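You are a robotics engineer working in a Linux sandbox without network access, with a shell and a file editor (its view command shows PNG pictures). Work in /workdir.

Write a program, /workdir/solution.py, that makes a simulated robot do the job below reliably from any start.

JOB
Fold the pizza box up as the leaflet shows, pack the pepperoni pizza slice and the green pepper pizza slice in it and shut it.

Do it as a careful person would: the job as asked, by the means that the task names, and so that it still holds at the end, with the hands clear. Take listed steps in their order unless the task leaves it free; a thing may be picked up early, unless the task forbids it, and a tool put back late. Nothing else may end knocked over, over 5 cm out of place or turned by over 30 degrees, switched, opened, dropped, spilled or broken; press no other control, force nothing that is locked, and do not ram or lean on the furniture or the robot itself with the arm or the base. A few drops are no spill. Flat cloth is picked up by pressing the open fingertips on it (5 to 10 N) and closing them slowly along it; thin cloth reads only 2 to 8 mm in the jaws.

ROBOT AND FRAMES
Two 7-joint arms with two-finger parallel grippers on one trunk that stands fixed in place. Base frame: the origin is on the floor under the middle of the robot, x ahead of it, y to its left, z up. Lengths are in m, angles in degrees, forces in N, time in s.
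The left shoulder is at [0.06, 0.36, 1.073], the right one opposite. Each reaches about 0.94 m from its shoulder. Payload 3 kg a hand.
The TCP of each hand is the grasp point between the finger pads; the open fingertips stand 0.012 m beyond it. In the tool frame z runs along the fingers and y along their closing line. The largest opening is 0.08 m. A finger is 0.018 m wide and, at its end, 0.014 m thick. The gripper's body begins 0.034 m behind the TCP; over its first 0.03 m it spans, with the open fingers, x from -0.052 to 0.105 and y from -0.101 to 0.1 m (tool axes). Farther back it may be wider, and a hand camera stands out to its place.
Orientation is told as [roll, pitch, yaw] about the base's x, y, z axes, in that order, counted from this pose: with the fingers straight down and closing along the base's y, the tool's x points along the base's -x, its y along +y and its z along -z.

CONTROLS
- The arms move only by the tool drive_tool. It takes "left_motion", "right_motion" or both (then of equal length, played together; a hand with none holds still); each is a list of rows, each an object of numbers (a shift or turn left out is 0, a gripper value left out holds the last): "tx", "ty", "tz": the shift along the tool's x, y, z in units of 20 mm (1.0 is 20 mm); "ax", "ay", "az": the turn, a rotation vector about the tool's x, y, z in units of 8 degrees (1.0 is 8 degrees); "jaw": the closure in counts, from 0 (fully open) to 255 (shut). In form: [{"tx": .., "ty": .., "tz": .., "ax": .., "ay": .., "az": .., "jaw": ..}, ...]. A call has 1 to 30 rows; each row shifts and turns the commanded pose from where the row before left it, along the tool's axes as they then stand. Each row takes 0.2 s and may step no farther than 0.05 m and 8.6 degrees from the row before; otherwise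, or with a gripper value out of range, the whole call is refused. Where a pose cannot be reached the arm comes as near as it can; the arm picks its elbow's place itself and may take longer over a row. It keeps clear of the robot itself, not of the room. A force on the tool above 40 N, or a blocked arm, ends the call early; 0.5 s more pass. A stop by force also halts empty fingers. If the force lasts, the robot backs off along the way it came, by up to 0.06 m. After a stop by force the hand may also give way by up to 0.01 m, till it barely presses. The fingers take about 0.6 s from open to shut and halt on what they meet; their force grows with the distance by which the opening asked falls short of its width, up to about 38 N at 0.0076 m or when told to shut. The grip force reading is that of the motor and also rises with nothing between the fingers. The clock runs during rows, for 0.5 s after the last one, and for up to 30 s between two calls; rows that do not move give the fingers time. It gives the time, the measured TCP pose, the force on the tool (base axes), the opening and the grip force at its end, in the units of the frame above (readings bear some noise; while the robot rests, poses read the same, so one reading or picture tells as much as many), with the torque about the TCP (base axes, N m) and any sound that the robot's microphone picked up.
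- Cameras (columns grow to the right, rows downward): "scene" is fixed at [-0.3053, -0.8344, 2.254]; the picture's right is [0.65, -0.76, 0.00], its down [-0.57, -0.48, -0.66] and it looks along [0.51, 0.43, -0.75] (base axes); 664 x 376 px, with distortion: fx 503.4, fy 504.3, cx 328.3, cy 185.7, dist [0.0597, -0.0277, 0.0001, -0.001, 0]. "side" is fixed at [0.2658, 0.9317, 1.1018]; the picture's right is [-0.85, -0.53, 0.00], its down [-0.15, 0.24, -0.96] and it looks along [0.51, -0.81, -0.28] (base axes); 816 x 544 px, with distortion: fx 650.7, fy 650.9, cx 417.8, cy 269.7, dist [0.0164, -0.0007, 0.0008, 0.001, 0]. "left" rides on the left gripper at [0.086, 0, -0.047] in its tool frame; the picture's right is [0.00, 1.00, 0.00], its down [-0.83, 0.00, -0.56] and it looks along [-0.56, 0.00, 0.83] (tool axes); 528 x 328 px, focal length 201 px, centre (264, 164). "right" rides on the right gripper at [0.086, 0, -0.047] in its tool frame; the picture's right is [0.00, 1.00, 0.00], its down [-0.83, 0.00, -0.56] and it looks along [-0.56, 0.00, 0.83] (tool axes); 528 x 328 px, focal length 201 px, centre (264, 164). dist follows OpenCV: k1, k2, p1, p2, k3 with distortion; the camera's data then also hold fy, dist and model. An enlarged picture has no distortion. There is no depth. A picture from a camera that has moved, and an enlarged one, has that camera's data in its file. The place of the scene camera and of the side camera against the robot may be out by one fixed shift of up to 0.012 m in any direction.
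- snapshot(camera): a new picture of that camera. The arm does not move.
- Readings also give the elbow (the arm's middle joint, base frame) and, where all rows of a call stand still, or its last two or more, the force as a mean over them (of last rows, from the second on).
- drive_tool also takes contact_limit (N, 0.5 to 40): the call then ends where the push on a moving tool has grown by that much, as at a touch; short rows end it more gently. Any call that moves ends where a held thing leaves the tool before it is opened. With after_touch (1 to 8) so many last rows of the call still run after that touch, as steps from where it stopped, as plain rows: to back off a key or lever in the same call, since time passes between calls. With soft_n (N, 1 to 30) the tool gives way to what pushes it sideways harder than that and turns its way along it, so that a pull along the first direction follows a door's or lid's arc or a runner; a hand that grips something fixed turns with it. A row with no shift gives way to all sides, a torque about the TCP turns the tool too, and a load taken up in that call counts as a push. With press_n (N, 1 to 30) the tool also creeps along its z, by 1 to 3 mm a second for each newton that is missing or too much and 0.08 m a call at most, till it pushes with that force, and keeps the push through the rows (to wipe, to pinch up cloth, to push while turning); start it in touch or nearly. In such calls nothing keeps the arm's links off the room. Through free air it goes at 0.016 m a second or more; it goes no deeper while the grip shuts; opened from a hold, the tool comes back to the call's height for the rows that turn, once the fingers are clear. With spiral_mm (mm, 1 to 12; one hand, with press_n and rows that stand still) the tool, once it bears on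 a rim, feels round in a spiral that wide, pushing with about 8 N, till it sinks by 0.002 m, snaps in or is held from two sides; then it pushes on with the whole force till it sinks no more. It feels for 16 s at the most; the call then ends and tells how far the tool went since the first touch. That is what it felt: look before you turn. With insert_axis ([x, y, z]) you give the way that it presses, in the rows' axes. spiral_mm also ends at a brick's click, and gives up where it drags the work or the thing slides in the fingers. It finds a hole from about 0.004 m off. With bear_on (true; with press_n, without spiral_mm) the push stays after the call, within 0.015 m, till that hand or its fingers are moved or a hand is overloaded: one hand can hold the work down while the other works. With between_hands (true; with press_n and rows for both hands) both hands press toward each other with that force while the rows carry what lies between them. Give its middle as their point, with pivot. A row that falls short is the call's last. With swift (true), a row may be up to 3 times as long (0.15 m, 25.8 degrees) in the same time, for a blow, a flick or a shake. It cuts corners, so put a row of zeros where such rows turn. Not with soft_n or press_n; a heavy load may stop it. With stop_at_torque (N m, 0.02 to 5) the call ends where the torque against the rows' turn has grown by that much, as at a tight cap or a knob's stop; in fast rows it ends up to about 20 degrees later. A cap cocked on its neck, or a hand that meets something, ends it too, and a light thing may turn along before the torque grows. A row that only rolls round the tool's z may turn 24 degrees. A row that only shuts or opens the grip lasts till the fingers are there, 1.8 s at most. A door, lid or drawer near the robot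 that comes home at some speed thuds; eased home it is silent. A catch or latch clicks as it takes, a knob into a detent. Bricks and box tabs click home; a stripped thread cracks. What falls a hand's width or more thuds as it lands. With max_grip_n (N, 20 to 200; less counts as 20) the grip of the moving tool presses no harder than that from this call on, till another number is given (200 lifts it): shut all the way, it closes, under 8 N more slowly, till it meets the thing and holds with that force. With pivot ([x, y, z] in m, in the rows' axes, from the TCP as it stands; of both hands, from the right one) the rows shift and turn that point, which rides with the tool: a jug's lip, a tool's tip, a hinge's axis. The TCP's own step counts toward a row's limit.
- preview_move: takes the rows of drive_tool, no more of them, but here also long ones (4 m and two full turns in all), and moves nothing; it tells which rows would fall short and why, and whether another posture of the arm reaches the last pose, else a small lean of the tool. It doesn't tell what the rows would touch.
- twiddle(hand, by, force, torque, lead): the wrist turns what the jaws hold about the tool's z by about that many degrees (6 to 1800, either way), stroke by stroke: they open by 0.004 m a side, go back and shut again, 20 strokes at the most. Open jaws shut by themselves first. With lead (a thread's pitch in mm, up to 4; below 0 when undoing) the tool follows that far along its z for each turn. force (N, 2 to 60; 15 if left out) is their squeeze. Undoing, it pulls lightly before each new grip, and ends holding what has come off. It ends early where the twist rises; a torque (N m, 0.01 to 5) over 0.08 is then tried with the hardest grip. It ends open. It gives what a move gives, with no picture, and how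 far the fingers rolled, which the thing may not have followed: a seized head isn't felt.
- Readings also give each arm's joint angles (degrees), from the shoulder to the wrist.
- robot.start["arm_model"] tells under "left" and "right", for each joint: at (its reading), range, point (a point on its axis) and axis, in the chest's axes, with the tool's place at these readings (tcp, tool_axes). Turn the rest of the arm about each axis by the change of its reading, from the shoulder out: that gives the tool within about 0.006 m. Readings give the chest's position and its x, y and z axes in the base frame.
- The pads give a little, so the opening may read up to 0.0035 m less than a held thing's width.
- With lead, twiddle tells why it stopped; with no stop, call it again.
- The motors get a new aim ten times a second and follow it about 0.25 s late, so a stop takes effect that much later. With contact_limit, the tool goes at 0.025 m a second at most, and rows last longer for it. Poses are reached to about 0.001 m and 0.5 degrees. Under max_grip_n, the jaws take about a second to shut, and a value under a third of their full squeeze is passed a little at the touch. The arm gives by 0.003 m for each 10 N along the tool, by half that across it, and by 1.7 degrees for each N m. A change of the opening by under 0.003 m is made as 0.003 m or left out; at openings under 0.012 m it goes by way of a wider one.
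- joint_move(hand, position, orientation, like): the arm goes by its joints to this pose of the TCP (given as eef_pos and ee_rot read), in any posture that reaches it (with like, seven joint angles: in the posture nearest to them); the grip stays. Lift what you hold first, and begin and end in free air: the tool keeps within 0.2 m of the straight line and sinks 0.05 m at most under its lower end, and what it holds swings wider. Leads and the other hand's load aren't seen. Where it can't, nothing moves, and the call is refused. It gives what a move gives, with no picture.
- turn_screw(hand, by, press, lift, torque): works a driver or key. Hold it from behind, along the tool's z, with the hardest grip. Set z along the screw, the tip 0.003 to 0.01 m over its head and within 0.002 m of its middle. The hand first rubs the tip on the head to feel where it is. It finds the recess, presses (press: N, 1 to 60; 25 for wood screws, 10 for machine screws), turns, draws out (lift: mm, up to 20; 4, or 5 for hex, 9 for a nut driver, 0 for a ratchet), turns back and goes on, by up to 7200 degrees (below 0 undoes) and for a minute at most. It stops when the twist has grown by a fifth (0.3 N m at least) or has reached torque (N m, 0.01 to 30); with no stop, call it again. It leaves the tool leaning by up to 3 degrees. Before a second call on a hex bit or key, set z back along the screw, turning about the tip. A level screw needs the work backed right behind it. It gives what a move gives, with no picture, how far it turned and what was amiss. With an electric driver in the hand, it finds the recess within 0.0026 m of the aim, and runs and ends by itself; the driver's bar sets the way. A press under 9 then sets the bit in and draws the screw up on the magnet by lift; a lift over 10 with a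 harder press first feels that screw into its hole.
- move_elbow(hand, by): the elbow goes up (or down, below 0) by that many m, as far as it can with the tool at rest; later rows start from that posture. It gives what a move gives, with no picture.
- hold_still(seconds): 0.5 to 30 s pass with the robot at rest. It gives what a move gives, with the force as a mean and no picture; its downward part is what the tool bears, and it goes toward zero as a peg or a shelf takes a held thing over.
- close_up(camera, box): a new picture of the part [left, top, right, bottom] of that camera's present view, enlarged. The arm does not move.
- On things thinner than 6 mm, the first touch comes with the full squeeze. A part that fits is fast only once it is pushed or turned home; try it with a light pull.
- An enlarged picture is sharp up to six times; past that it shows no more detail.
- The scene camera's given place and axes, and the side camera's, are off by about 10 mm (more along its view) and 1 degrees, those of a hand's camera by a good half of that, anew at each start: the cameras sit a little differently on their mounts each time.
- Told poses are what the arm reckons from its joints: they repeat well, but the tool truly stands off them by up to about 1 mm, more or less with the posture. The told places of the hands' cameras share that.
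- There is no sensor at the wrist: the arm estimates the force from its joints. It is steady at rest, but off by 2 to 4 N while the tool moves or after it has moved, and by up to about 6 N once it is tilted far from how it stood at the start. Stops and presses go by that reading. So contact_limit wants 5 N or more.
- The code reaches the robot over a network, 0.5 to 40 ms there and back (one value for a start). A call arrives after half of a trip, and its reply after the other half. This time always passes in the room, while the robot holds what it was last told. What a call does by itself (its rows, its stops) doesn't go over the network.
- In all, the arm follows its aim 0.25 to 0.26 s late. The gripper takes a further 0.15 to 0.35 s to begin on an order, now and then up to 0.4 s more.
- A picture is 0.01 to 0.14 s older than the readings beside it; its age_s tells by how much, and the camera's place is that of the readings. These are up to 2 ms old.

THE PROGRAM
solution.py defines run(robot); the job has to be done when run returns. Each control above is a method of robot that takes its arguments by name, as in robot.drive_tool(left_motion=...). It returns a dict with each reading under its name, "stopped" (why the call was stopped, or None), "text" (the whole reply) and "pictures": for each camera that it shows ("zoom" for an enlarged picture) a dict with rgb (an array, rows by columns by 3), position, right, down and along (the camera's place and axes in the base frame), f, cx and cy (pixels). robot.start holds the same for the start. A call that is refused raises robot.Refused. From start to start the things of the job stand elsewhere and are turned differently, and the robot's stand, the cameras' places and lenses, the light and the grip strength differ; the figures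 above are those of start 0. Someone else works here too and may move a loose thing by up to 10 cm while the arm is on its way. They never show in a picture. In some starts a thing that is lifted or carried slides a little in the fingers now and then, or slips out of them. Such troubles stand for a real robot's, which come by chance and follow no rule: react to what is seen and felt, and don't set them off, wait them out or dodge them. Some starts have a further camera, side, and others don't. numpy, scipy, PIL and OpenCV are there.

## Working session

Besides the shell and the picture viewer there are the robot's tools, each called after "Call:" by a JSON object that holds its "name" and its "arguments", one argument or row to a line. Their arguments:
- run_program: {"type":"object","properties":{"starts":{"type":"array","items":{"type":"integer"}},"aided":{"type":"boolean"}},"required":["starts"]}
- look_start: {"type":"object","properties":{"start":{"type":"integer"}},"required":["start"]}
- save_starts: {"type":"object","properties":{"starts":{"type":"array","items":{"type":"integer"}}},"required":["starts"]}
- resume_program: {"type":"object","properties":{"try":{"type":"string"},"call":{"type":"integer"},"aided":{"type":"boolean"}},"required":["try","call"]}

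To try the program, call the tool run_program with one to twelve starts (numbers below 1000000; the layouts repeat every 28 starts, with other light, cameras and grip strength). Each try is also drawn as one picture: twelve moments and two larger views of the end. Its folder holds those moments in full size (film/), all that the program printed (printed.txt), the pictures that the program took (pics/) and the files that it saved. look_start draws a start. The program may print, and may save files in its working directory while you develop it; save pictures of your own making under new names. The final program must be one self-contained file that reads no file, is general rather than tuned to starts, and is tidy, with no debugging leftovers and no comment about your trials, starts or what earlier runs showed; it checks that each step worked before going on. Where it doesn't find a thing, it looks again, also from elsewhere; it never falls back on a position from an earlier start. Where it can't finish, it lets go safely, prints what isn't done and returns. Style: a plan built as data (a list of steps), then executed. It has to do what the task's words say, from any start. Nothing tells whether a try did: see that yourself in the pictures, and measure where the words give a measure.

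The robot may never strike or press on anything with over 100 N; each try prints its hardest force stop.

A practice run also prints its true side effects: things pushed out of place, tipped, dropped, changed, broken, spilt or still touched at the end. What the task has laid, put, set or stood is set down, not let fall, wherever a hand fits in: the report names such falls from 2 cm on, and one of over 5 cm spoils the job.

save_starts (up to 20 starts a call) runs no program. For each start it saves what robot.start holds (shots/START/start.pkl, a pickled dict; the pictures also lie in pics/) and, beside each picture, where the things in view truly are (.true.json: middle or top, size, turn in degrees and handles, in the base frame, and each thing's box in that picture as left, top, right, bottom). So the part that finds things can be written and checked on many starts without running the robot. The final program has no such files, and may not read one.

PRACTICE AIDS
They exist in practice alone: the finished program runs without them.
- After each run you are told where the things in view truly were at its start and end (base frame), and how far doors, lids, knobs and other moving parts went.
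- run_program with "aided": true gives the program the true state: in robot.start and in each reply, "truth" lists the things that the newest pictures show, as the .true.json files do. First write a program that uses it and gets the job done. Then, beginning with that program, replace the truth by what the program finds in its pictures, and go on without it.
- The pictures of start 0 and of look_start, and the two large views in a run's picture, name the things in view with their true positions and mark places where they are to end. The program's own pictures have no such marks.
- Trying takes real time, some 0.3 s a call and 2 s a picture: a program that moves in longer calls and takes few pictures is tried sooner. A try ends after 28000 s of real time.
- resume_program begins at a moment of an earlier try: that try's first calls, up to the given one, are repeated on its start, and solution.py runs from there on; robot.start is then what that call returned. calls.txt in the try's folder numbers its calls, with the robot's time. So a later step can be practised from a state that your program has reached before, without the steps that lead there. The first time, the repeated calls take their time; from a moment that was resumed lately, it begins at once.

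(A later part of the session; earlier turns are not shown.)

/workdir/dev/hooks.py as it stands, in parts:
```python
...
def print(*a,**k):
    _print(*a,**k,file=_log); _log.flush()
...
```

```bash
cd /workdir && cat dev/ops.py && cat dev/hooks.py && cat dev/e18.py && cat dev/mk.sh dev/last.sh dev/tile.py
```

```text
DEBUG=False
def touch(r,h,pose,hover=10):
    r.move(h,pose.shifted(Z*hover)); r.move(h,pose.shifted(Z*2.5),step=4)
    r.move(h,pose.shifted(r.give(h,-6*Z)-Z),step=1.2)
    return pose.shifted(Z*(r.pose(h).p[2]-pose.p[2]))
def hold(r,h,B,at,R,gap,N,high=90):
    sp=lowest(R,gap)
    r.travel(h,B.pose((*at[:2],high),R,sp,gap))
    p=touch(r,h,B.pose(at,R,sp))
    r.move(h,p.shifted(r.give(h,-N*Z)),step=2); return p
def letgo(r,h,hp,up=80):
    r.move(h,hp.shifted(Z*2),step=4); r.shift(h,Z*up)
def lift_side(r,B,s,hp,K='left',F='right',N=11,v=10,top=60,lean=15):
    R=grip(-90,(V,s*1),(U,-lean)); sp=(9,-s*24,12); gap=20
    r.travel(K,B.pose((s*146,v,60),R,sp,gap))
    p=touch(r,K,B.pose((s*144,v,0),R,sp)); z=B.local(p.p+p.R@sp)[2]
    r.move(K,B.pose((s*141,v,z+0.1),R,sp),step=2)
    r.settle(K,B.pose((s*141,v,z+0.1),R,sp)); r.st(K,'near')
    off=r.aim[K].p-r.pose(K).p
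    def at(th,n,t=0):
        d=B.way(s*cos(th),0,sin(th)); nn=B.way(-s*sin(th),0,cos(th))
        return B.pose((s*(91.5+48*cos(th)),v,z+0.1+48*sin(th)-max(0,th-35)*0.1),R,sp).shifted(off+r.give(K,-n*d+t*nn))
    r.play({K:r.line(K,[at(0,N,-1)],1),F:r.aim[F].towards(hp.shifted(r.give(F,-22*Z+B.way(s*N*0.4,0,0))),0.4,8)}); r.st(K,'push')
    r.play({K:[at(2,N,2),at(6,N,4),at(12,N,5),at(20,N,5),at(28,N,5),at(36,N*.9,5)]+[at(a,8,5) for a in range(44,top+1,8)]}); r.st(K,'lift')
    r.look("up")
    r.play({K:[at(a,0,0) for a in range(top-8,top//2-5,-8)]})
    r.shift(K,B.way(s*15,0,0)); r.shift(K,B.way(0,0,50))
def side_pose(B,s,th,v,R,sp,rad=38):
    if th<90: P=(91.5+48*cos(th)+1.5*sin(th),max(1,1.5+48*sin(th)-11))
    else:
        rr=37+(rad-37)*min(1,(th-90)/30); P=(91.5+rr*cos(th)+1.5*sin(th),1.5+rr*sin(th)-1.5*cos(th))
    return B.pose((s*P[0],v,P[1]),R,sp)
def fold_side(r,B,s,a0,top,K='left',v=65,lean=0,wait=0,first=True,extra=0):
    R=grip(-90,(U,-lean)); sp=(0,-s*24,12)
    at=lambda th,t: side_pose(B,s,th,v,R,sp).shifted(r.give(K,t*B.way(-s*sin(th),0,cos(th))))
    if first:
        p=at(a0,0).shifted(B.way(s*6,0,0))
        r.travel(K,p.shifted(Z*50,20)); r.move(K,p,step=15)
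    r.play({K:r.line(K,[at(a,6+(extra*max(0,a-127)/33)) for a in np.linspace(a0+5,top,int((top-a0)/7))],8)}); r.st(K,'fold')
    if wait: r.call('hold_still',seconds=wait)
    r.look('over')
    r.play({K:r.line(K,[at(a,0) for a in np.linspace(top-5,top/2-12,10)],8)})
    r.look('rest')


TIP=np.array([(x,y,0) for x in(-9,9) for y in(-14,14)],float)
def ear_pose(B,s,e,beta,R,alpha=84,rad=36,z=13):
    up=vec(s*cos(alpha),0,sin(alpha)); inw=vec(-s*sin(alpha),0,cos(alpha))
    along=e*V*cos(beta)+inw*sin(beta); n=-e*V*sin(beta)+inw*cos(beta)
    P=vec(s*91.5,e*93.2,1.5)+up*(z-1.5)+rad*along-(1.5+((TIP@R.T)@n).max())*n
    P[2]=z+rad*along[2]
    return B.pose(P,R),B.way(*n)
def fold_ear(r,B,h,s,e,top=145,wait=8,b0=-20,alpha=84):
    R=grip(0 if s<0 else 180,(U,-e*17),(V,s*7))
    at=lambda b,t=0:(lambda p,n:p.shifted(r.give(h,t*n)))(*ear_pose(B,s,e,b,R,alpha))
    p=at(b0); r.travel(h,p.shifted(Z*55,0)); r.move(h,p,step=15)
    r.play({h:r.line(h,[at(b,1.2) for b in np.linspace(b0+8,top,18)],10)}); r.st(h,'ear')
    if wait: r.call('hold_still',seconds=wait)
    r.look('earover')
    r.play({h:r.line(h,[at(b) for b in np.linspace(top-8,top/2-5,7)],12)})
    r.shift(h,Z*55); r.look('earrest')
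def lift_front(r,B,F,u=0,N=7,L=102.5,top=80):
    R=grip(180,(U,-1)); gap=20; sp=(0,-24,12)
    r.travel(F,B.pose((u,-102.5-L,60),R,sp,gap))
    p=touch(r,F,B.pose((u,-101.5-L,0),R,sp)); z=B.local(p.p+p.R@sp)[2]
    r.move(F,B.pose((u,-98-L,z+0.1),R,sp),step=2)
    r.settle(F,B.pose((u,-98-L,z+0.1),R,sp)); r.st(F,'near')
    off=r.aim[F].p-r.pose(F).p
    def at(th,n,t=0):
        d=B.way(0,-cos(th),sin(th)); nn=B.way(0,sin(th),cos(th))
        l=L-min(0.17*th,5)
        return B.pose((u,-96.5-l*cos(th)-1.5*sin(th),z+0.1+l*sin(th)-np.clip((th-35)*0.3,0,10)),R,sp).shifted(off+r.give(F,-n*d+t*nn))
    r.move(F,at(0,N,-1),step=1); r.st(F,'push')
    r.play({F:[at(a,N,min(a,2.5)) for a in np.arange(0.5,20,1.3)]+[at(a,N*min(1,(100-a)/60),2.5) for a in range(22,top+1,4)]}); r.st(F,'lift')
    r.call('hold_still',seconds=5)
    r.look('up')
    r.play({F:[at(a,0,0) for a in range(top-7,top//2-8,-8)]})
    r.shift(F,B.way(0,-15,30)); r.look('rest')
def pinch_side(r,B,K,v=70):
    R=grip(-90,(U,-15))
    r.travel(K,B.pose((-88,v,100),R,gap=40)); r.move(K,B.pose((-89,v,28),R),step=15)
    r.move(K,B.pose((-91.5,v,28),R,gap=0)); r.call('hold_still',seconds=1); r.st(K,'pinch')
    r.shift(K,r.give(K,-12*Z),step=2); r.st(K,'press')
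def roll_front(r,B,F,u=-45,g=56,lean=15,a0=38):
    R=grip(180,(U,lean)); toe=vec(0,-g/2-14,12); heel=vec(0,-g/2,12); mid=(toe+heel)/2
    def on(H,d,n,rad,t=0):
        h=max((R@(c-mid))@n for c in(toe,heel))
        return B.pose(H+rad*d-(1.5+h)*n,R,mid).shifted(r.give(F,t*B.way(*n)))
    up=lambda th,t=0: on(vec(u,-96.5,1.5),vec(0,-cos(th),sin(th)),vec(0,sin(th),cos(th)),90,t)
    over=lambda f,t=0: on(vec(u,-96.5-7*f/90,49.5),vec(0,sin(f),cos(f)),vec(0,cos(f),-sin(f)),41,t)
    p=up(a0); r.travel(F,p.shifted(B.way(0,-10,30),g)); r.move(F,p,step=15)
    r.move(F,*[up(a,2) for a in range(a0+6,91,8)],*[over(f,5) for f in range(8,91,8)],step=10); r.st(F,'over'); r.look('over',(0,-90,40),110,('side',))
    def jaws(hv,hz,ov,l):
        gap=(hv-ov)/cos(l); return B.pose((u,hv,hz),grip(180,(U,l)),(0,-gap/2,12),gap).shifted(r.give(F,-4*Z))
    S=[(-68,52,-68-g*cos(lean),lean),(-72,42,-112,12),(-63,38,-101,10),(-65,28,-99,6),(-73,22,-99,3),(-81,20,-99,0)]
    for a,b in zip(S,S[1:]):
        a,b=vec(*a),vec(*b); n=max(2,int(round(abs((a[0]-a[2])-(b[0]-b[2]))/4)))
        P=[]
        for k in range(1,n+1):
            gap=jaws(*(a+(b-a)*k/n)).gap
            for j in (2,1,0):
                p=jaws(*(a+(b-a)*(k-j/3)/n)); p.gap=gap; P.append(p)
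        r.play({F:P}); r.st(F,'s'); r.look('s',(0,-90,40),110,('side',))
    r.shift(F,0*Z,0); r.call('hold_still',seconds=1); r.st(F,'shut'); r.look('shut',(0,-90,40),110,('side',))
def front(r,B,F,u=-50,N=10,L=104.5):
    RR=lambda l: grip(180,(U,l)); toe=lambda g: vec(0,-g/2-14,12); sp=toe(20); R=RR(-1)
    r.travel(F,B.pose((u,-102.5-L,60),R,sp,20))
    p=touch(r,F,B.pose((u,-101.5-L,0),R,sp)); z=B.local(p.p+p.R@sp)[2]
    r.move(F,B.pose((u,-98-L,z+0.1),R,sp),step=2)
    r.settle(F,B.pose((u,-98-L,z+0.1),R,sp)); r.st(F,'near')
    off=r.aim[F].p-r.pose(F).p
    def at(th,n,t=0):
        d=B.way(0,-cos(th),sin(th)); nn=B.way(0,sin(th),cos(th)); l=L-min(0.12*th,1.5)-np.clip((th-45)*0.4,0,12)
        return B.pose((u,-96.5-l*cos(th)-1.5*sin(th),z+0.1+l*sin(th)),RR(np.clip((th-6)*1.2,-1,22)),sp).shifted(off+r.give(F,-n*d+t*nn))
    r.move(F,at(0,0,-3),at(0,N+3,-3),step=1); r.st(F,'push')
    flat=lambda *a: Pose(at(*a).p+at(*a).R@sp-at(0,0).R@sp,at(0,0).R)
    r.play({F:[flat(a,N+3,min(a,2.5)) for a in np.arange(0.5,22,1.3)]+[flat(22,N+3,2.5)]*8}); r.st(F,'stroke'); r.look('stroke')
    r.play({F:[flat(a,n,0) for a,n in((18,8),(14,6),(10,3),(7,-2),(4,-4),(0,-3))]}); r.look('back')
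    r.move(F,at(0,-2,-3),at(0,N,-3),step=1); r.st(F,'push')
    r.play({F:[at(a,N,min(a,2.5)) for a in np.arange(0.5,20,1.3)]+[at(a,N*np.clip((70-a)/50,0,1),2.5) for a in range(22,47,4)]}); r.st(F,'lift'); r.look('l45',(0,-90,40),110,('side',))
    r.play({F:[at(a,N*np.clip((70-a)/50,0,1),2.5) for a in range(50,91,4)]}); r.st(F,'up'); r.look('l90',(0,-90,40),110,('side',))
    def steps(S,make):
        P=[]
        for a,b in zip(S,S[1:]):
            a,b=vec(*a),vec(*b); n=max(1,int(round(abs(make(*a).gap-make(*b).gap)/4)),int(np.linalg.norm(make(*a).p-make(*b).p)/12))
            for k in range(1,n+1):
                gap=make(*(a+(b-a)*k/n)).gap
                for j in (2,1,0):
                    p=make(*(a+(b-a)*(k-j/3)/n)); p.gap=gap; P.append(p)
        return P
    tp=lambda v,z,g,l: B.pose((u,v,z),RR(l),toe(g),g)
    r.play({F:steps([(-97,93,20,22),(-78,88,40,30),(-61,76,58,38)],tp)}); r.st(F,'over'); r.look('over',(0,-90,40),110,('side',))
    def jaws(ov,oz,g,l): return B.pose((u,ov,oz),RR(l),(0,g/2,12),g)
    S=[(-118,32,58,38),(-98,38,42,38),(-98,38,42,18),(-98,37,42,0),(-98.5,28,38,0),(-99,20,30,0),(-99,13,22,0),(-99,11,16,0)]
    for a,b in zip(S,S[1:]):
        r.play({F:r.line(F,steps([a,b],jaws),10,4)}); r.st(F,'s'); r.look('s',(0,-90,40),110,('side',))
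    r.shift(F,0*Z,0); r.call('hold_still',seconds=1); r.st(F,'shut'); r.look('shut',(0,-90,40),110,('side',))
    for l in(6,12,0):
        p=jaws(-98.5,12,14,l); p.gap=None
        r.move(F,p,angle=2); r.st(F,l); r.look('rock',(0,-90,40),110,('side',))
def fold_panel(r,B,h,H,o,L,R,sp,gap,top,wait,N=11,hp=None,F='right',FN=25,key=None):
    H=vec(*H); o=vec(*o)
    P=lambda a,z: B.pose(H+o*a+Z*z,R,sp)
    p=P(L+6,60); p.gap=gap; r.travel(h,p)
    p=touch(r,h,P(L+4.5,0)); z=B.local(p.p+p.R@sp)[2]
    r.move(h,P(L+1.5,z+0.1),step=2); r.settle(h,P(L+1.5,z+0.1)); r.st(h,'near')
    off=r.aim[h].p-r.pose(h).p
    def at(th,n,t=0):
        d=B.way(*(o*cos(th)+Z*sin(th))); nn=B.way(*(Z*cos(th)-o*sin(th))); rr=0.8*L
        if th<90: q=P(L*cos(th)+1.5*sin(th)*(th>55),z+0.1+min(L*sin(th),rr))
        else: q=P(rr*cos(th)+1.5*sin(th),z+1.5+rr*sin(th)-1.5*cos(th))
        return q.shifted(off+r.give(h,-n*d+t*nn))
    paths={h:r.line(h,[at(0,0,-2),at(0,N,-2)],1)}
    if hp: paths[F]=r.aim[F].towards(hp.shifted(r.give(F,-FN*Z+B.way(*o)*N*0.4)),0.6,8)
    r.play(paths); r.st(h,'push')
    r.play({h:[at(a,N,min(a,5)) for a in (1,2,4,6,9,12,16,20,24,28,32,36,40,45,50)]}); r.st(h,'lift'); r.look('l50',(0,230,20))
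    if key and r.ang(key)<35: raise SystemExit
    r.play({h:[at(a,N*np.clip((80-a)/30,0,1),6) for a in np.linspace(56,top,int((top-56)/6))]}); r.st(h,'over')
    r.call('hold_still',seconds=wait); r.look('over',(0,230,20))
    r.play({h:r.line(h,[at(a,0,0) for a in np.linspace(top-5,top*0.6-18,10)],8)})
    r.shift(h,B.way(*(o*4+Z*50))); r.look('rest',(0,230,20))
class Crimp:
    """One finger bears on the card inside a crease while the other folds the panel outside it."""
    def __init__(c,r,B,h,H,o,yaw,key):
        c.r,c.B,c.h,c.H,c.o,c.key=r,B,h,vec(*H),vec(*o),key; c.R0=grip(yaw); c.sy=np.sign(c.R0[:,1]@c.o); c.axis=np.cross(c.o,Z); c.off=0*Z; c.dR=np.eye(3)
    def pose(c,x,z,gap):
        a=min(np.degrees(np.arcsin((z-2.5)/gap)),np.degrees(np.arcsin((z-0.9)/(gap+13.6))))
        return c.B.pose(c.H+c.o*x+Z*z,turn(c.axis,a)@c.R0,(0,c.sy*gap/2,12))
    def seat(c,x,z,P):
        r,h=c.r,c.h; c.P=P
        want=c.pose(x,z,80)
        r.move(h,want.shifted(Z*20,80)); p=touch(r,h,want,8)
        tilt=turn(c.B.way(*c.axis),1.7*P*0.03)
        r.move(h,Pose(p.p+r.give(h,-P*Z),tilt@p.R),step=2)
        now=r.pose(h); c.dR=r.aim[h].R@now.R.T
        r.move(h,Pose(r.aim[h].p+(want.p-now.p)*(1,1,0),c.dR@want.R))
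        c.st('seat')
        c.off=r.aim[h].p-want.p; c.dR=r.aim[h].R@want.R.T; c.at=(x,z,80); c.ask=80
    def now(c):
        r,h=c.r,c.h; p=r.pose(h); g=r.gap(h); L=lambda y:(lambda q:np.array([(q-c.H)@c.o,q[2]]))(c.B.local(p.p+p.R@vec(0,c.sy*y,12)))
        return L(g/2),L(-g/2),g
    def st(c,tag):
        r,h=c.r,c.h; t,q,g=c.now()
        r.zoom('scene',c.B.point(*c.H),120); r.true()
        print('  ',r.n,tag,'toe',t,'heel',q,'F',np.array([r.force(h)@c.B.way(*c.o),r.force(h)[2]]),'T %.2f'%(np.array(r.read[h+'_torque'])@c.B.way(*c.axis)),'ask %.1f w %.1f %.1f'%(r.aim[h].gap or 0,g,r.read[h+'_grip_force']),r.ang(c.key),c.B.local(r.B.origin)[:2])
    def go(c,x,z,short,tag='',n=3):
        r,h=c.r,c.h; heel=c.now()[1]
        g=np.hypot(x-heel[0],z-heel[1]); c.ask=min(c.ask,g-short); P=[]
        c.off=c.off+r.give(h,-Z*np.clip(c.P-r.force(h)[2],-6,6)*0.5)
        for k in range(1,n+1):
            p=c.pose(*(vec(*c.at)+(vec(x,z,g)-c.at)*k/n)); P.append(Pose(p.p+c.off,c.dR@p.R,c.ask))
        c.at=(x,z,g); ok=r.play({h:P}); c.st(tag); return ok
    def leave(c):
        r,h=c.r,c.h; p=r.pose(h); r.move(h,p.shifted(Z*1.5),step=3)
def crimp(r,B,h,H,o,yaw,L,top,wait,key,P=24,where=(0,230,20),G=11):
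    c=Crimp(r,B,h,H,o,yaw,key)
    r.travel(h,c.pose(L+3,0,80).shifted(Z*70))
    c.seat(L+2.5,0,14); short=1
    c.go(L,0,short,'grab'); c.P=P; c.off=c.off+r.give(h,-6*Z)
    for t in (2,3,6,12,17,22,27,32,37,42,47,52,57):
        N=r.read[h+'_grip_force']
        short=np.clip(short+np.clip((G-N)/3.5,-1.5,1.8),3.3,9)
        c.go(L*cos(t)-1.0,L*sin(t),short,'t%d'%t,n=2)
    r.call('hold_still',seconds=2)
    g=r.gap(h); p=c.pose(L*cos(30)+3,18,g+12); r.move(h,Pose(p.p+c.off,c.dR@p.R,g+12),step=4)
    c.leave(); r.shift(h,Z*10,80); c.B=B=r.look('mid',where,120); th0=r.ang(key)
    o=vec(*o); rr=0.72*L
    def at(t,push=0):
        if t<90: x,z=L*cos(t)+1.5*sin(t),min(5+max(0,L*(sin(t)-sin(th0))),rr+1.5)
        else: x,z=rr*cos(t)+1.5*sin(t),1.5+rr*sin(t)-1.5*cos(t)
        return B.pose(c.H+o*x+Z*z,c.R0,(0,c.sy*40,12)).shifted(r.give(h,push*B.way(*(Z*cos(t)-o*sin(t)))))
    r.move(h,at(th0).shifted(B.way(*o)*4+Z*8),at(th0).shifted(B.way(*o)*4),step=8)
    r.play({h:r.line(h,[at(t,6) for t in np.linspace(th0+4,top,int((top-th0)/6))],8)}); c.st('over')
    r.call('hold_still',seconds=wait); r.look('over',where,120)
    r.play({h:r.line(h,[at(t) for t in np.linspace(top-5,0.6*top-18,10)],8)}); r.shift(h,Z*50); r.look('rest',where,120)
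def raise_lid(r,B,K,N=5,top=93):
    R=grip(-90,(U,-12)); sp=vec(-9,0,12); L=232.7
    P=lambda v,z: B.pose((0,v,z),R,sp)
    r.move(K,P(96.5+L+6,60).shifted(0*Z,50),P(96.5+L+4,2),step=15); r.settle(K,P(96.5+L+4,1.2))
    def at(t,n):
        low=np.clip((t-8)*0.5,0,16); d=B.way(0,cos(t),sin(t))
        return P(96.5+L*cos(t)+1.5*sin(t)-low*0.21*(t<78),1.2+L*sin(t)-low).shifted(r.give(K,-n*d))
    r.move(K,at(0,N),step=1.5); r.st(K,'push')
    for a,b in((0,12),(12,30),(30,60),(60,top)):
        r.play({K:[at(t,N*np.clip((50-t)/25,0,1)) for t in np.linspace(a,b,13)[1:]]}); r.st(K,b); r.look('lid',(0,120,90),220)
def lid_pose(B,psi,R,sp,rad=168,back=0):
    d=vec(0,-sin(psi),cos(psi)); n=vec(0,cos(psi),sin(psi))
    return B.pose(vec(0,96.5,49.7)+rad*d+(1.5+back)*n,R,sp)
def pack(r,B,F,name,v,ask):
    r.zoom('scene',1000*np.array(r.T[name]['centre']) if name in r.T else vec(700,-300,760),200); t=r.T[name]
    S=Frame((*(1000*np.array(t['centre'][:2])),752),t['yaw']); yaw=min((-90,90),key=lambda y:abs(wrap(S.yaw+y-40)))
    R=grip(yaw); r.travel(F,S.pose((0,0,70),R,gap=76)); r.move(F,S.pose((0,0,4),R),step=15); r.settle(F,S.pose((0,0,4),R))
    for g in ask:
        r.shift(F,0*Z,g); r.call('hold_still',seconds=0.6); r.st(F,'ask %.1f'%g,S)
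    r.shift(F,Z*30,step=5); r.zoom('scene',r.pose(F).p,100); print(r.T[name]); r.call('hold_still',seconds=0.6); r.st(F,'up',S)
    r.shift(F,Z*70)
    R=grip(0 if abs(wrap(S.yaw+yaw))<90 else 180)
    r.move(F,B.pose((0,v,100),R),step=25,angle=6); r.move(F,B.pose((0,v,14),R),step=12); r.move(F,B.pose((0,v,7.3),R),step=3); r.st(F,'down')
    r.shift(F,0*Z,60); r.shift(F,Z*90,step=20); r.look('packed'); print(r.T[name])
def carry(r,h,pose,step,angle=6):
    for k in range(6):
        if r.move(h,pose,step=step,angle=angle): return
        r.st(h,'stopped')
        if 'held thing' not in r.read['stopped']: break
    raise SystemExit
def pack(r,B,F,name,v,ask):
    r.zoom('scene',vec(700,-300,760),200); t=r.T[name]
    S=Frame((*(1000*np.array(t['centre'][:2])),752),t['yaw']); yaw=min((-90,90),key=lambda y:abs(wrap(S.yaw+y-40)))
    R=grip(yaw); r.travel(F,S.pose((0,0,70),R,gap=76)); r.move(F,S.pose((0,0,4),R),step=15); r.settle(F,S.pose((0,0,4),R))
    for g in ask:
        r.shift(F,0*Z,g); r.call('hold_still',seconds=0.6); r.st(F,'ask %.1f'%g,S)
    carry(r,F,S.pose((0,0,30),R),5); r.st(F,'up',S)
    carry(r,F,S.pose((0,0,100),R),15)
    R=grip(0 if abs(wrap(S.yaw+yaw))<90 else 180)
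    carry(r,F,B.pose((0,v,100),R),25); carry(r,F,B.pose((0,v,14),R),12); carry(r,F,B.pose((0,v,7.6),R),3); r.st(F,'down')
    r.shift(F,0*Z,59); r.shift(F,Z*90,step=20); r.look('packed'); print(r.T[name])
def swing_lid(r,B,K,s=1,top=45,at=240):
    def P(t,gap=None):
        d=vec(0,cos(t),sin(t)); n=vec(0,-sin(t),cos(t))
        return B.pose(vec(s*87,96.5,1.5)+(at-96.5)*d+16*n,grip(-90,(U,t-20)),gap=gap)
    r.travel(K,P(0,36).shifted(Z*60)); r.move(K,P(0),step=15); r.move(K,P(0,0)); r.call('hold_still',seconds=1); r.st(K,'pinch')
    r.play({K:[P(t) for t in np.arange(3,top+1,3)]}); r.call('hold_still',seconds=4); r.look('swung',(0,150,60),200)
    r.play({K:[P(t) for t in np.linspace(top,top*0.45,5)]}); r.shift(K,0*Z,30); r.shift(K,-r.aim[K].R[:,2]*50); r.look('rest',(0,150,60),200)
def push_lid(r,B,K,t0,top=92):
    R=grip(-90,(U,-25)); sp=vec(-9,0,12); L=232.7
    def at(t,out=0):
        low=np.interp(t,(20,50,90),(20,22,12)); lean=np.interp(t,(20,60,90),(28,15,0))
        return B.pose((0,96.5+L*cos(t)+1.5*sin(t)-low*np.tan(np.radians(lean))+out,1.5+L*sin(t)-low),grip(-90,(U,-lean)),sp)
    p=at(t0,14); p.gap=50; r.travel(K,p.shifted(B.way(0,40,70))); r.move(K,p,step=15)
    r.play({K:r.line(K,[at(t) for t in np.arange(t0,top+1,3)],15)}); r.st(K,'lid up'); r.look('up',(0,120,90),220)

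# ---------------- dev only ----------------
import pickle, sys, time
from PIL import Image
_log=open('log.txt','w'); _print=print
def print(*a,**k):
    _print(*a,**k,file=_log); _log.flush()
np.set_printoptions(suppress=True,linewidth=220,precision=1)
def _seg(a,b,n=8): return a+(b-a)*np.linspace(0,1,n)[:,None]
HB=[((-9,9),(-54,54),(-5,12)),((-24,24),(-101,101),(-60,-34)),((-31,31),(-103,103),(-108,-60)),((-53,-28),(-18,18),(-80,-43)),((75,108),(-17,17),(-81,-48))]
def _boxpts(bx,d=12):
    g=[np.linspace(a,b,max(2,int((b-a)/d)+1)) for a,b in bx]
    return np.stack(np.meshgrid(*g),-1).reshape(-1,3)
HP=np.vstack([_boxpts(b) for b in HB[1:]])
def spheres(arm,q):
    P,A,p,R=arm.forward(np.array(q,float)); z=R[:,2]
    S=[np.c_[_seg(P[0],P[2]),[65]*8],np.c_[_seg(P[2],P[3],3),[68]*3],np.c_[_seg(P[3],P[4],10),[58]*10],np.c_[_seg(P[4],p-210*z,3),[55]*3],np.c_[_seg(p-250*z,p-150*z,4),[52,52,48,44]]]
    b=-arm.outward*A[5]; f=(P[3]-P[4])/np.linalg.norm(P[3]-P[4])
    S.append(np.array([[*(P[4]+75*b),55],[*(P[4]+85*b+50*f),40],[*(P[4]+80*b+100*f),35],[*(P[4]+55*b+160*f),40]]))
    return np.vstack(S),p,R
def boxdist(pts,p,R,gap):
    L=(pts-p)@R; out=[]
    for i,b in enumerate(HB):
        b=np.array(b,float)
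        if i==0: b[1]=(-gap/2-24,gap/2+24); b[2]=(-34,12)
        d=np.maximum(b[:,0]-L,L-b[:,1]); out.append(np.linalg.norm(np.maximum(d,0),axis=1)+np.minimum(d.max(1),0))
    return np.min(out,0)
def clearance(rig):
    S={h:spheres(rig.arms[h],rig.read[h+'_joint angles']) for h in HANDS}
    a,b=S['left'][0],S['right'][0]
    arm=(np.linalg.norm(a[:,None,:3]-b[None,:,:3],axis=2)-a[:,3:]-b[:,3]).min()
    hand=1e9
    for h,o in(('left','right'),('right','left')):
        s,p,R=S[h]; s2,p2,R2=S[o]
        hand=min(hand,(boxdist(s2[:,:3],p,R,rig.gap(h))-s2[:,3]).min(),boxdist(HP@R2.T+p2,p,R,rig.gap(h)).min())
    return round(arm),round(hand)
def handclear(P,g):
    out=1e9
    for h,o in(('left','right'),('right','left')):
        z=P[o].R[:,2]; p=P[o].p
        out=min(out,boxdist(HP@P[o].R.T+p,P[h].p,P[h].R,g[h]).min(),(boxdist(_seg(p-250*z,p-150*z,4),P[h].p,P[h].R,g[h])-[52,52,48,44]).min())
    return out
HIDE=[]
_Rig=Rig
class Rig(_Rig):
    def __init__(s,robot):
        s.T={}; s.k=0; s.cams={}; s.n=0; s.stops=0; s.rec=[]; s.robot=robot
        st=dict(robot.start)
        s.eat(st)
        if 'left_eef_pos' not in st or 'chest position' not in st: st.update(robot.hold_still(seconds=0.5)); s.n+=1
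        st.setdefault('arm_model',ARM_MODEL)
        class P: pass
        p=P(); p.start=st
        _Rig.__init__(s,p); s.robot=robot
    def eat(s,r):
        for t in r.get('truth',[]) or []: s.T[t['name'].replace('pizza box ','')]=t; t['n']=s.n
    def call(s,name,**a):
        try: r=_Rig.call(s,name,**a)
        except s.robot.Refused as e:
            print('REFUSED',name,str(e)[:200]); raise
        s.n+=1; s.eat(r)
        if r.get('stopped'):
            print('STOP',s.n,r['stopped'][:200]); s.stops+=1
            if s.stops>25: raise SystemExit
        for l in r['text'].split('\n'):
            if 'out of reach' in l: print('SHORT',s.n,l[:200]); raise SystemExit
            if 'sound' in l or 'heard' in l: print('SOUND',s.n,l[:200])
        if name in('drive_tool','joint_move'):
            c=clearance(s)
            if min(c)<6: print('CLEAR',s.n,c)
        return r
    def play(s,paths,**o):
        n=max(map(len,paths.values())); g={h:s.gap(h) for h in HANDS}; worst=1e9
        for i in range(n):
            P={h:(paths[h][min(i,len(paths[h])-1)] if h in paths else s.aim[h]) for h in HANDS}
            for h in HANDS: g[h]=g[h] if P[h].gap is None else P[h].gap
            if np.linalg.norm(P['left'].p-P['right'].p)<330: worst=min(worst,handclear(P,g))
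        if worst<2: print('ABORT hands would meet',s.n,worst); raise SystemExit
        ok=_Rig.play(s,paths,**o)
        for h in HANDS:
            if ok: s.rec.append((h,s.read[h+'_joint angles'],s.pose(h).p-s.aim[h].p,Rotation.from_matrix(s.pose(h).R@s.aim[h].R.T).as_rotvec(),s.force(h),s.read[h+'_torque']))
        pickle.dump(s.rec,open('rec.pkl','wb'))
        return ok
    def st(s,h,tag='',B=None):
        B=B or s.B; p=s.pose(h)
        print(' ',s.n,tag,h[0],'tip',B.local(p.p+12*p.R[:,2]),'err',(p.p-s.aim[h].p)@B.axes,'F',s.force(h)@B.axes,'w %.1f %.1f'%(s.gap(h),s.read[h+'_grip_force']),'cl',clearance(s))
    def zoom(s,cam,P,rad):
        if cam not in s.cams or cam in HANDS: s.cams[cam]=s.call('snapshot',camera=cam)['pictures'][cam]
        pic=s.cams[cam]
        d=P/1000-pic['position']; z=d@pic['along']
        u=pic['cx']+pic['f']*(d@pic['right'])/z; v=pic['cy']+pic['f']*(d@pic['down'])/z; r=pic['f']*rad/1000/z
        H,W=pic['rgb'].shape[:2]; ru=r*W/H
        return s.call('close_up',camera=cam,box=[int(max(0,u-ru)),int(max(0,v-r)),int(min(W,u+ru)),int(min(H,v+r))])['pictures']['zoom']
    def save(s,img,tag):
        s.k+=1; Image.fromarray(img).save('v%02d_%s.png'%(s.k,str(tag).replace(' ','')))
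    def true(s):
        M={'pizza box':(0,0),'right side':(91.5,0),'left side':(-91.5,0),'front wall':(0,-96.5),'back wall':(0,96.5)}
        n=max(s.T[k]['n'] for k in M if k in s.T)
        ks=[k for k in M if k in s.T and s.T[k]['n']>=n-1]
        if len(ks)<2: return s.B
        A=np.array([M[k] for k in ks]);Q=1000*np.array([s.T[k].get('pivot',s.T[k]['centre'])[:2] for k in ks]);a=A-A.mean(0);q=Q-Q.mean(0)
        th=np.degrees(np.arctan2((a[:,0]*q[:,1]-a[:,1]*q[:,0]).sum(),(a*q).sum()))
        c=Q.mean(0)-turn(Z,th)[:2,:2]@A.mean(0)
        s.B=Frame((*c,740),th) if abs(th)<90 else Frame((*c,740),wrap(th+180),-1)
        return s.B
    def ang(s,k): return s.T[k]['now']
    def look(s,tag,P=(0,0,30),rad=170,cams=('scene',)):
        if not hasattr(s,'B'):
            s.cams['scene']=s.call('snapshot',camera='scene')['pictures']['scene']; s.true()
        for c in cams:
            if c in HANDS: s.save(s.call('snapshot',camera=c)['pictures'][c]['rgb'],tag+c[0])
            else: s.save(s.zoom(c,s.B.point(*P),rad)['rgb'],tag)
        B=s.true(); b=s.T['pizza box']
        print('LOOK',s.n,tag,B.origin[:2],round(B.yaw,1),'t',b['tilt'],b['centre'][2],' '.join('%s=%d%s'%(k.replace('left ','L').replace('right ','R').replace('front ','f').replace('back ','b').replace(' ',''),round(t['now']),'' if t['n']>=s.n-len(cams) else '?') for k,t in sorted(s.T.items()) if "now" in t and abs(t["now"])>1.5 and not any(x in k for x in HIDE)))
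        return B
HIDE[:]=["front ear","front wall","inner","top"]
def run(robot):
    r=Rig(robot); r.B=Frame((640,86,740),-3); B=r.look('s'); K,F='left','right'
    pack(r,r.B,F,'green pepper pizza slice',45,(64,59,55,49))
    B=r.B; R=grip(90,(U,15))
    r.travel(F,B.pose((-91,-30,110),R,gap=30)); r.move(F,B.pose((-91.5,-30,28),R),step=15)
    r.shift(F,0*Z,0); r.call('hold_still',seconds=1); r.shift(F,r.give(F,-8*Z),step=2); r.st(F,'press')
    swing_lid(r,r.look('held'),K)
    push_lid(r,r.B,K,r.ang('back wall')+r.ang('lid')*0.8); r.call('hold_still',seconds=8)
    r.move(F,r.pose(F)); r.shift(F,0*Z,30); r.shift(F,Z*50); r.shift(F,B.way(0,-150,50))
    B=r.look('free',(0,30,90),200,('side',))
    R=grip(-90); sp=vec(-9,0,12)
    rad=lambda p: np.interp(p,(0,45,90),(170,150,165))
    for a,b in((3,20),(20,35),(35,45),(45,55),(55,65),(65,72),(72,78),(78,84),(84,90)):
        ok=r.move(K,*[lid_pose(B,p,R,sp,rad(p)) for p in np.linspace(a,b,6)],step=8); r.st(K,b); B=r.look('c%d'%b,(0,30,60),170,('side',))
        if not ok: break
    r.call('hold_still',seconds=10); r.look('held',(0,30,60),170,('side','scene'))
    for k in range(3):
        r.shift(K,Z*12,step=3); r.look('free',(0,30,60),170,('side',))
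    r.shift(K,B.way(0,50,130)); r.call('hold_still',seconds=5);r.look('free',(0,30,60),170,('side','scene'))
#!/bin/bash
cd /workdir; cat src/a_base.py dev/armmodel.txt dev/hooks.py "$@" > solution.py; python3 -m py_compile solution.py
#!/bin/bash
ls -d /workdir/runs/* | tail -1
import sys
from PIL import Image
# tile.py cols width files...
cols=int(sys.argv[1]); w=int(sys.argv[2]); fs=sys.argv[3:]
ims=[Image.open(f).convert('RGB') for f in fs]
ims=[i.resize((w,int(i.size[1]*w/i.size[0])),Image.LANCZOS) for i in ims]
h=max(i.size[1] for i in ims); rows=(len(ims)+cols-1)//cols
W=Image.new('RGB',(w*cols,h*rows))
from PIL import ImageDraw
d=ImageDraw.Draw(W)
for k,i in enumerate(ims):
    W.paste(i,(w*(k%cols),h*(k//cols))); d.text((w*(k%cols)+2,h*(k//cols)+2),fs[k].split('/')[-1][:-4],fill=(255,255,0))
W.save('/workdir/dev/a.png')
```

```bash
cd /workdir && ls runs/048_start1 pics | head -80 && cat runs/048_start1/log.txt | tail -60
```

```text
pics:

runs/048_start1:
calls.txt
film
film.png
log.txt
pics
printed.txt
rec.pkl
solution.py
v01_s.png
v02_packed.png
v03_held.png
v04_swung.png
v05_rest.png
v06_up.png
v07_free.png
v08_c20.png
v09_c35.png
v10_c45.png
LOOK 2 s [637.6  84.4] -2.7 t 0 0.741 Lbear=85 Llidwing=78 Lside=90 lidflap=98 Rbear=86 Rlidwing=90 Rside=89
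  9 ask 64.0 r tip [0.4 0.4 4. ] err [-0.4 -0.1 -0.3] F [-0.8  0.2 -1.1] w 64.0 0.1 cl (590, 605)
  11 ask 59.0 r tip [0.4 0.4 4. ] err [-0.4 -0.1 -0.3] F [-0.9  0.3 -1.1] w 59.3 0.2 cl (590, 605)
  13 ask 55.0 r tip [0.4 0.4 4. ] err [-0.4 -0.1 -0.3] F [-0.9  0.3 -1. ] w 55.4 0.1 cl (590, 605)
STOP 14 stopped in row 1 (right hand): the held thing left the tool; the commanded pose is now the measured one
  15 ask 49.0 r tip [0.6 0.1 4.4] err [ 0.  -0.1 -0.1] F [-0.4  0.9 -0.4] w 49.5 1.5 cl (590, 605)
  16 up r tip [-0.1  0.8 30.2] err [-0.1  0.8  0.2] F [-1.8 -0.7 -2.2] w 49.1 0.0 cl (590, 605)
  20 down r tip [ 0.2 44.6  7. ] err [ 0.2 -0.4 -0.6] F [1.  1.4 0.5] w 49.1 0.0 cl (162, 122)
LOOK 23 packed [637.6  84.4] -2.7 t 0 0.741 Lbear=85 Llidwing=78 Lside=90 lidflap=98 Rbear=86 Rlidwing=90 Rside=89
{'name': 'green pepper pizza slice', 'centre': [0.761, -0.363, 0.761], 'size': [0.054, 0.13, 0.018], 'yaw': -120.0, 'tilt': 0, 'foot_top_z': [0.752, 0.77], 'n': 23}
  29 press r tip [-91.9 -29.7  27.8] err [0.7 1.1 4.4] F [-0.8  1.5  8.3] w 2.7 20.9 cl (279, 272)
LOOK 30 held [638.2  84.4] -2.9 t 0 0.741 Lbear=85 Llidwing=78 Lside=90 lidflap=98 Rbear=86 Rlidwing=90 Rside=89
  35 pinch l tip [ 87.  239.6  16.5] err [ 0.  -0.4 -1. ] F [-1.3  1.3 -0.5] w 2.7 21.4 cl (225, 222)
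LOOK 38 swung [639.4  82.2] -3.8 t 2 0.744 bwall=38 Lbear=87 Llidwing=78 Lside=91 lid=7 lidflap=98 Rbear=86 Rlidwing=88 Rside=89
LOOK 42 rest [638.4  83.8] -3.2 t 0 0.741 bwall=11 Lbear=85 Llidwing=78 Lside=90 lid=-2 lidflap=98 Rbear=86 Rlidwing=90 Rside=89
  46 lid up l tip [ -0.1 105.7 222.7] err [-0.1 -0.2  0.5] F [0.3 0.4 0.5] w 49.9 0.1 cl (123, 109)
LOOK 47 up [638.6  83.2] -3.2 t 0 0.741 bwall=82 Lbear=89 Llidwing=78 Lside=90 lid=11 lidflap=97 Rbear=89 Rlidwing=90 Rside=89
LOOK 54 free [638.6  83.2] -3.2 t 0 0.741 bwall=84 Lbear=89 Llidwing=78 Lside=90 lid=8 lidflap=97 Rbear=89 Rlidwing=90 Rside=89
  55 20 l tip [ -0.1  52.1 201.4] err [-0.1  0.3 -0.2] F [-0.2  0.7  0.5] w 49.9 0.0 cl (146, 162)
LOOK 56 c20 [636.8  46.8] -3.0 t 0 0.741 bwall=90 Lbear=90 Llidwing=78 Lside=90 lid=8 lidflap=97 Rbear=90 Rlidwing=90 Rside=89
  57 35 l tip [ -0.5  18.3 177. ] err [-0.5  0.2 -0.1] F [0.3 0.4 0. ] w 49.9 0.0 cl (90, 96)
LOOK 58 c35 [633.2 -24.6] -3.4 t 0 0.742 bwall=90 Lbear=90 Llidwing=78 Lside=90 lid=8 lidflap=97 Rbear=90 Rlidwing=90 Rside=89
  59 45 l tip [  4.    7.1 163.1] err [4.2 6.7 6.3] F [ 2.6 14.7 11.1] w 49.5 0.0 cl (40, 22)
LOOK 60 c45 [ 632.  -101.8] -5.3 t 0 0.741 bwall=90 Lbear=90 Llidwing=69 Lside=90 lid=11 lidflap=136 Rbear=90 Rlidwing=90 Rside=89
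ABORT hands would meet 60 -32.027910259374984
```

View /workdir/start0/pics/000_scene.png

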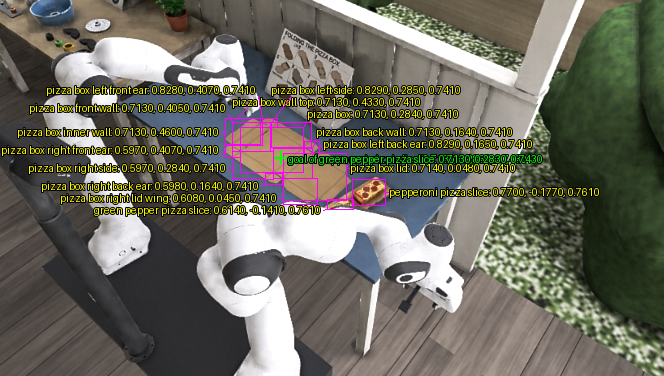

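```bash
cd /workdir && python3 dev/tile.py 3 520 runs/048_start1/v0[2-9]*.png runs/048_start1/v10*.png; ls runs/003_start1 runs/004_start1 runs/003_start1/pics | head -60
```

```text
runs/003_start1:
calls.txt
film
film.png
pics
printed.txt
solution.py

runs/003_start1/pics:
000_left.json
000_left.png
000_right.json
000_right.png
000_scene.json
000_scene.png
000_side.json
000_side.png
001_zoom.json
001_zoom.png
002_zoom.json
002_zoom.png
003_zoom.json
003_zoom.png

runs/004_start1:
calls.txt
film
film.png
pics
printed.txt
solution.py
```

View /workdir/dev/a.png

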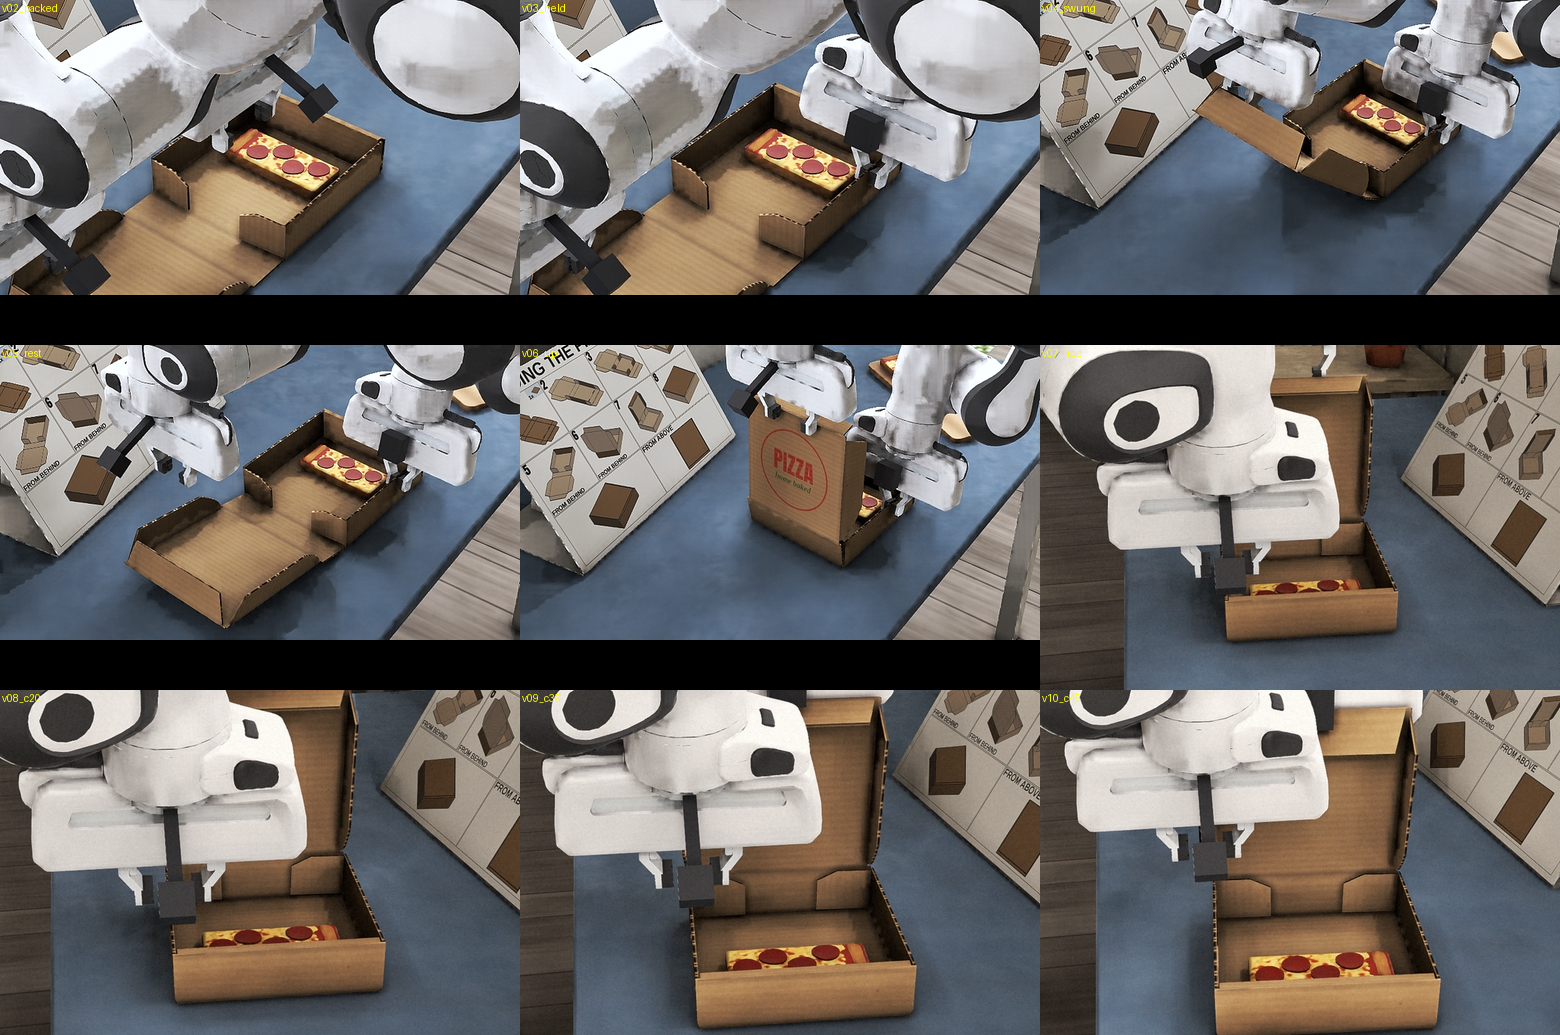

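```bash
cd /workdir && python3 -c "
from PIL import Image
for k in (1,2,3): print(Image.open('runs/003_start1/pics/00%d_zoom.png'%k).size)
"; python3 dev/tile.py 2 800 runs/003_start1/pics/00[123]_zoom.png
```

```text
(664, 377)
(664, 377)
(664, 377)
```

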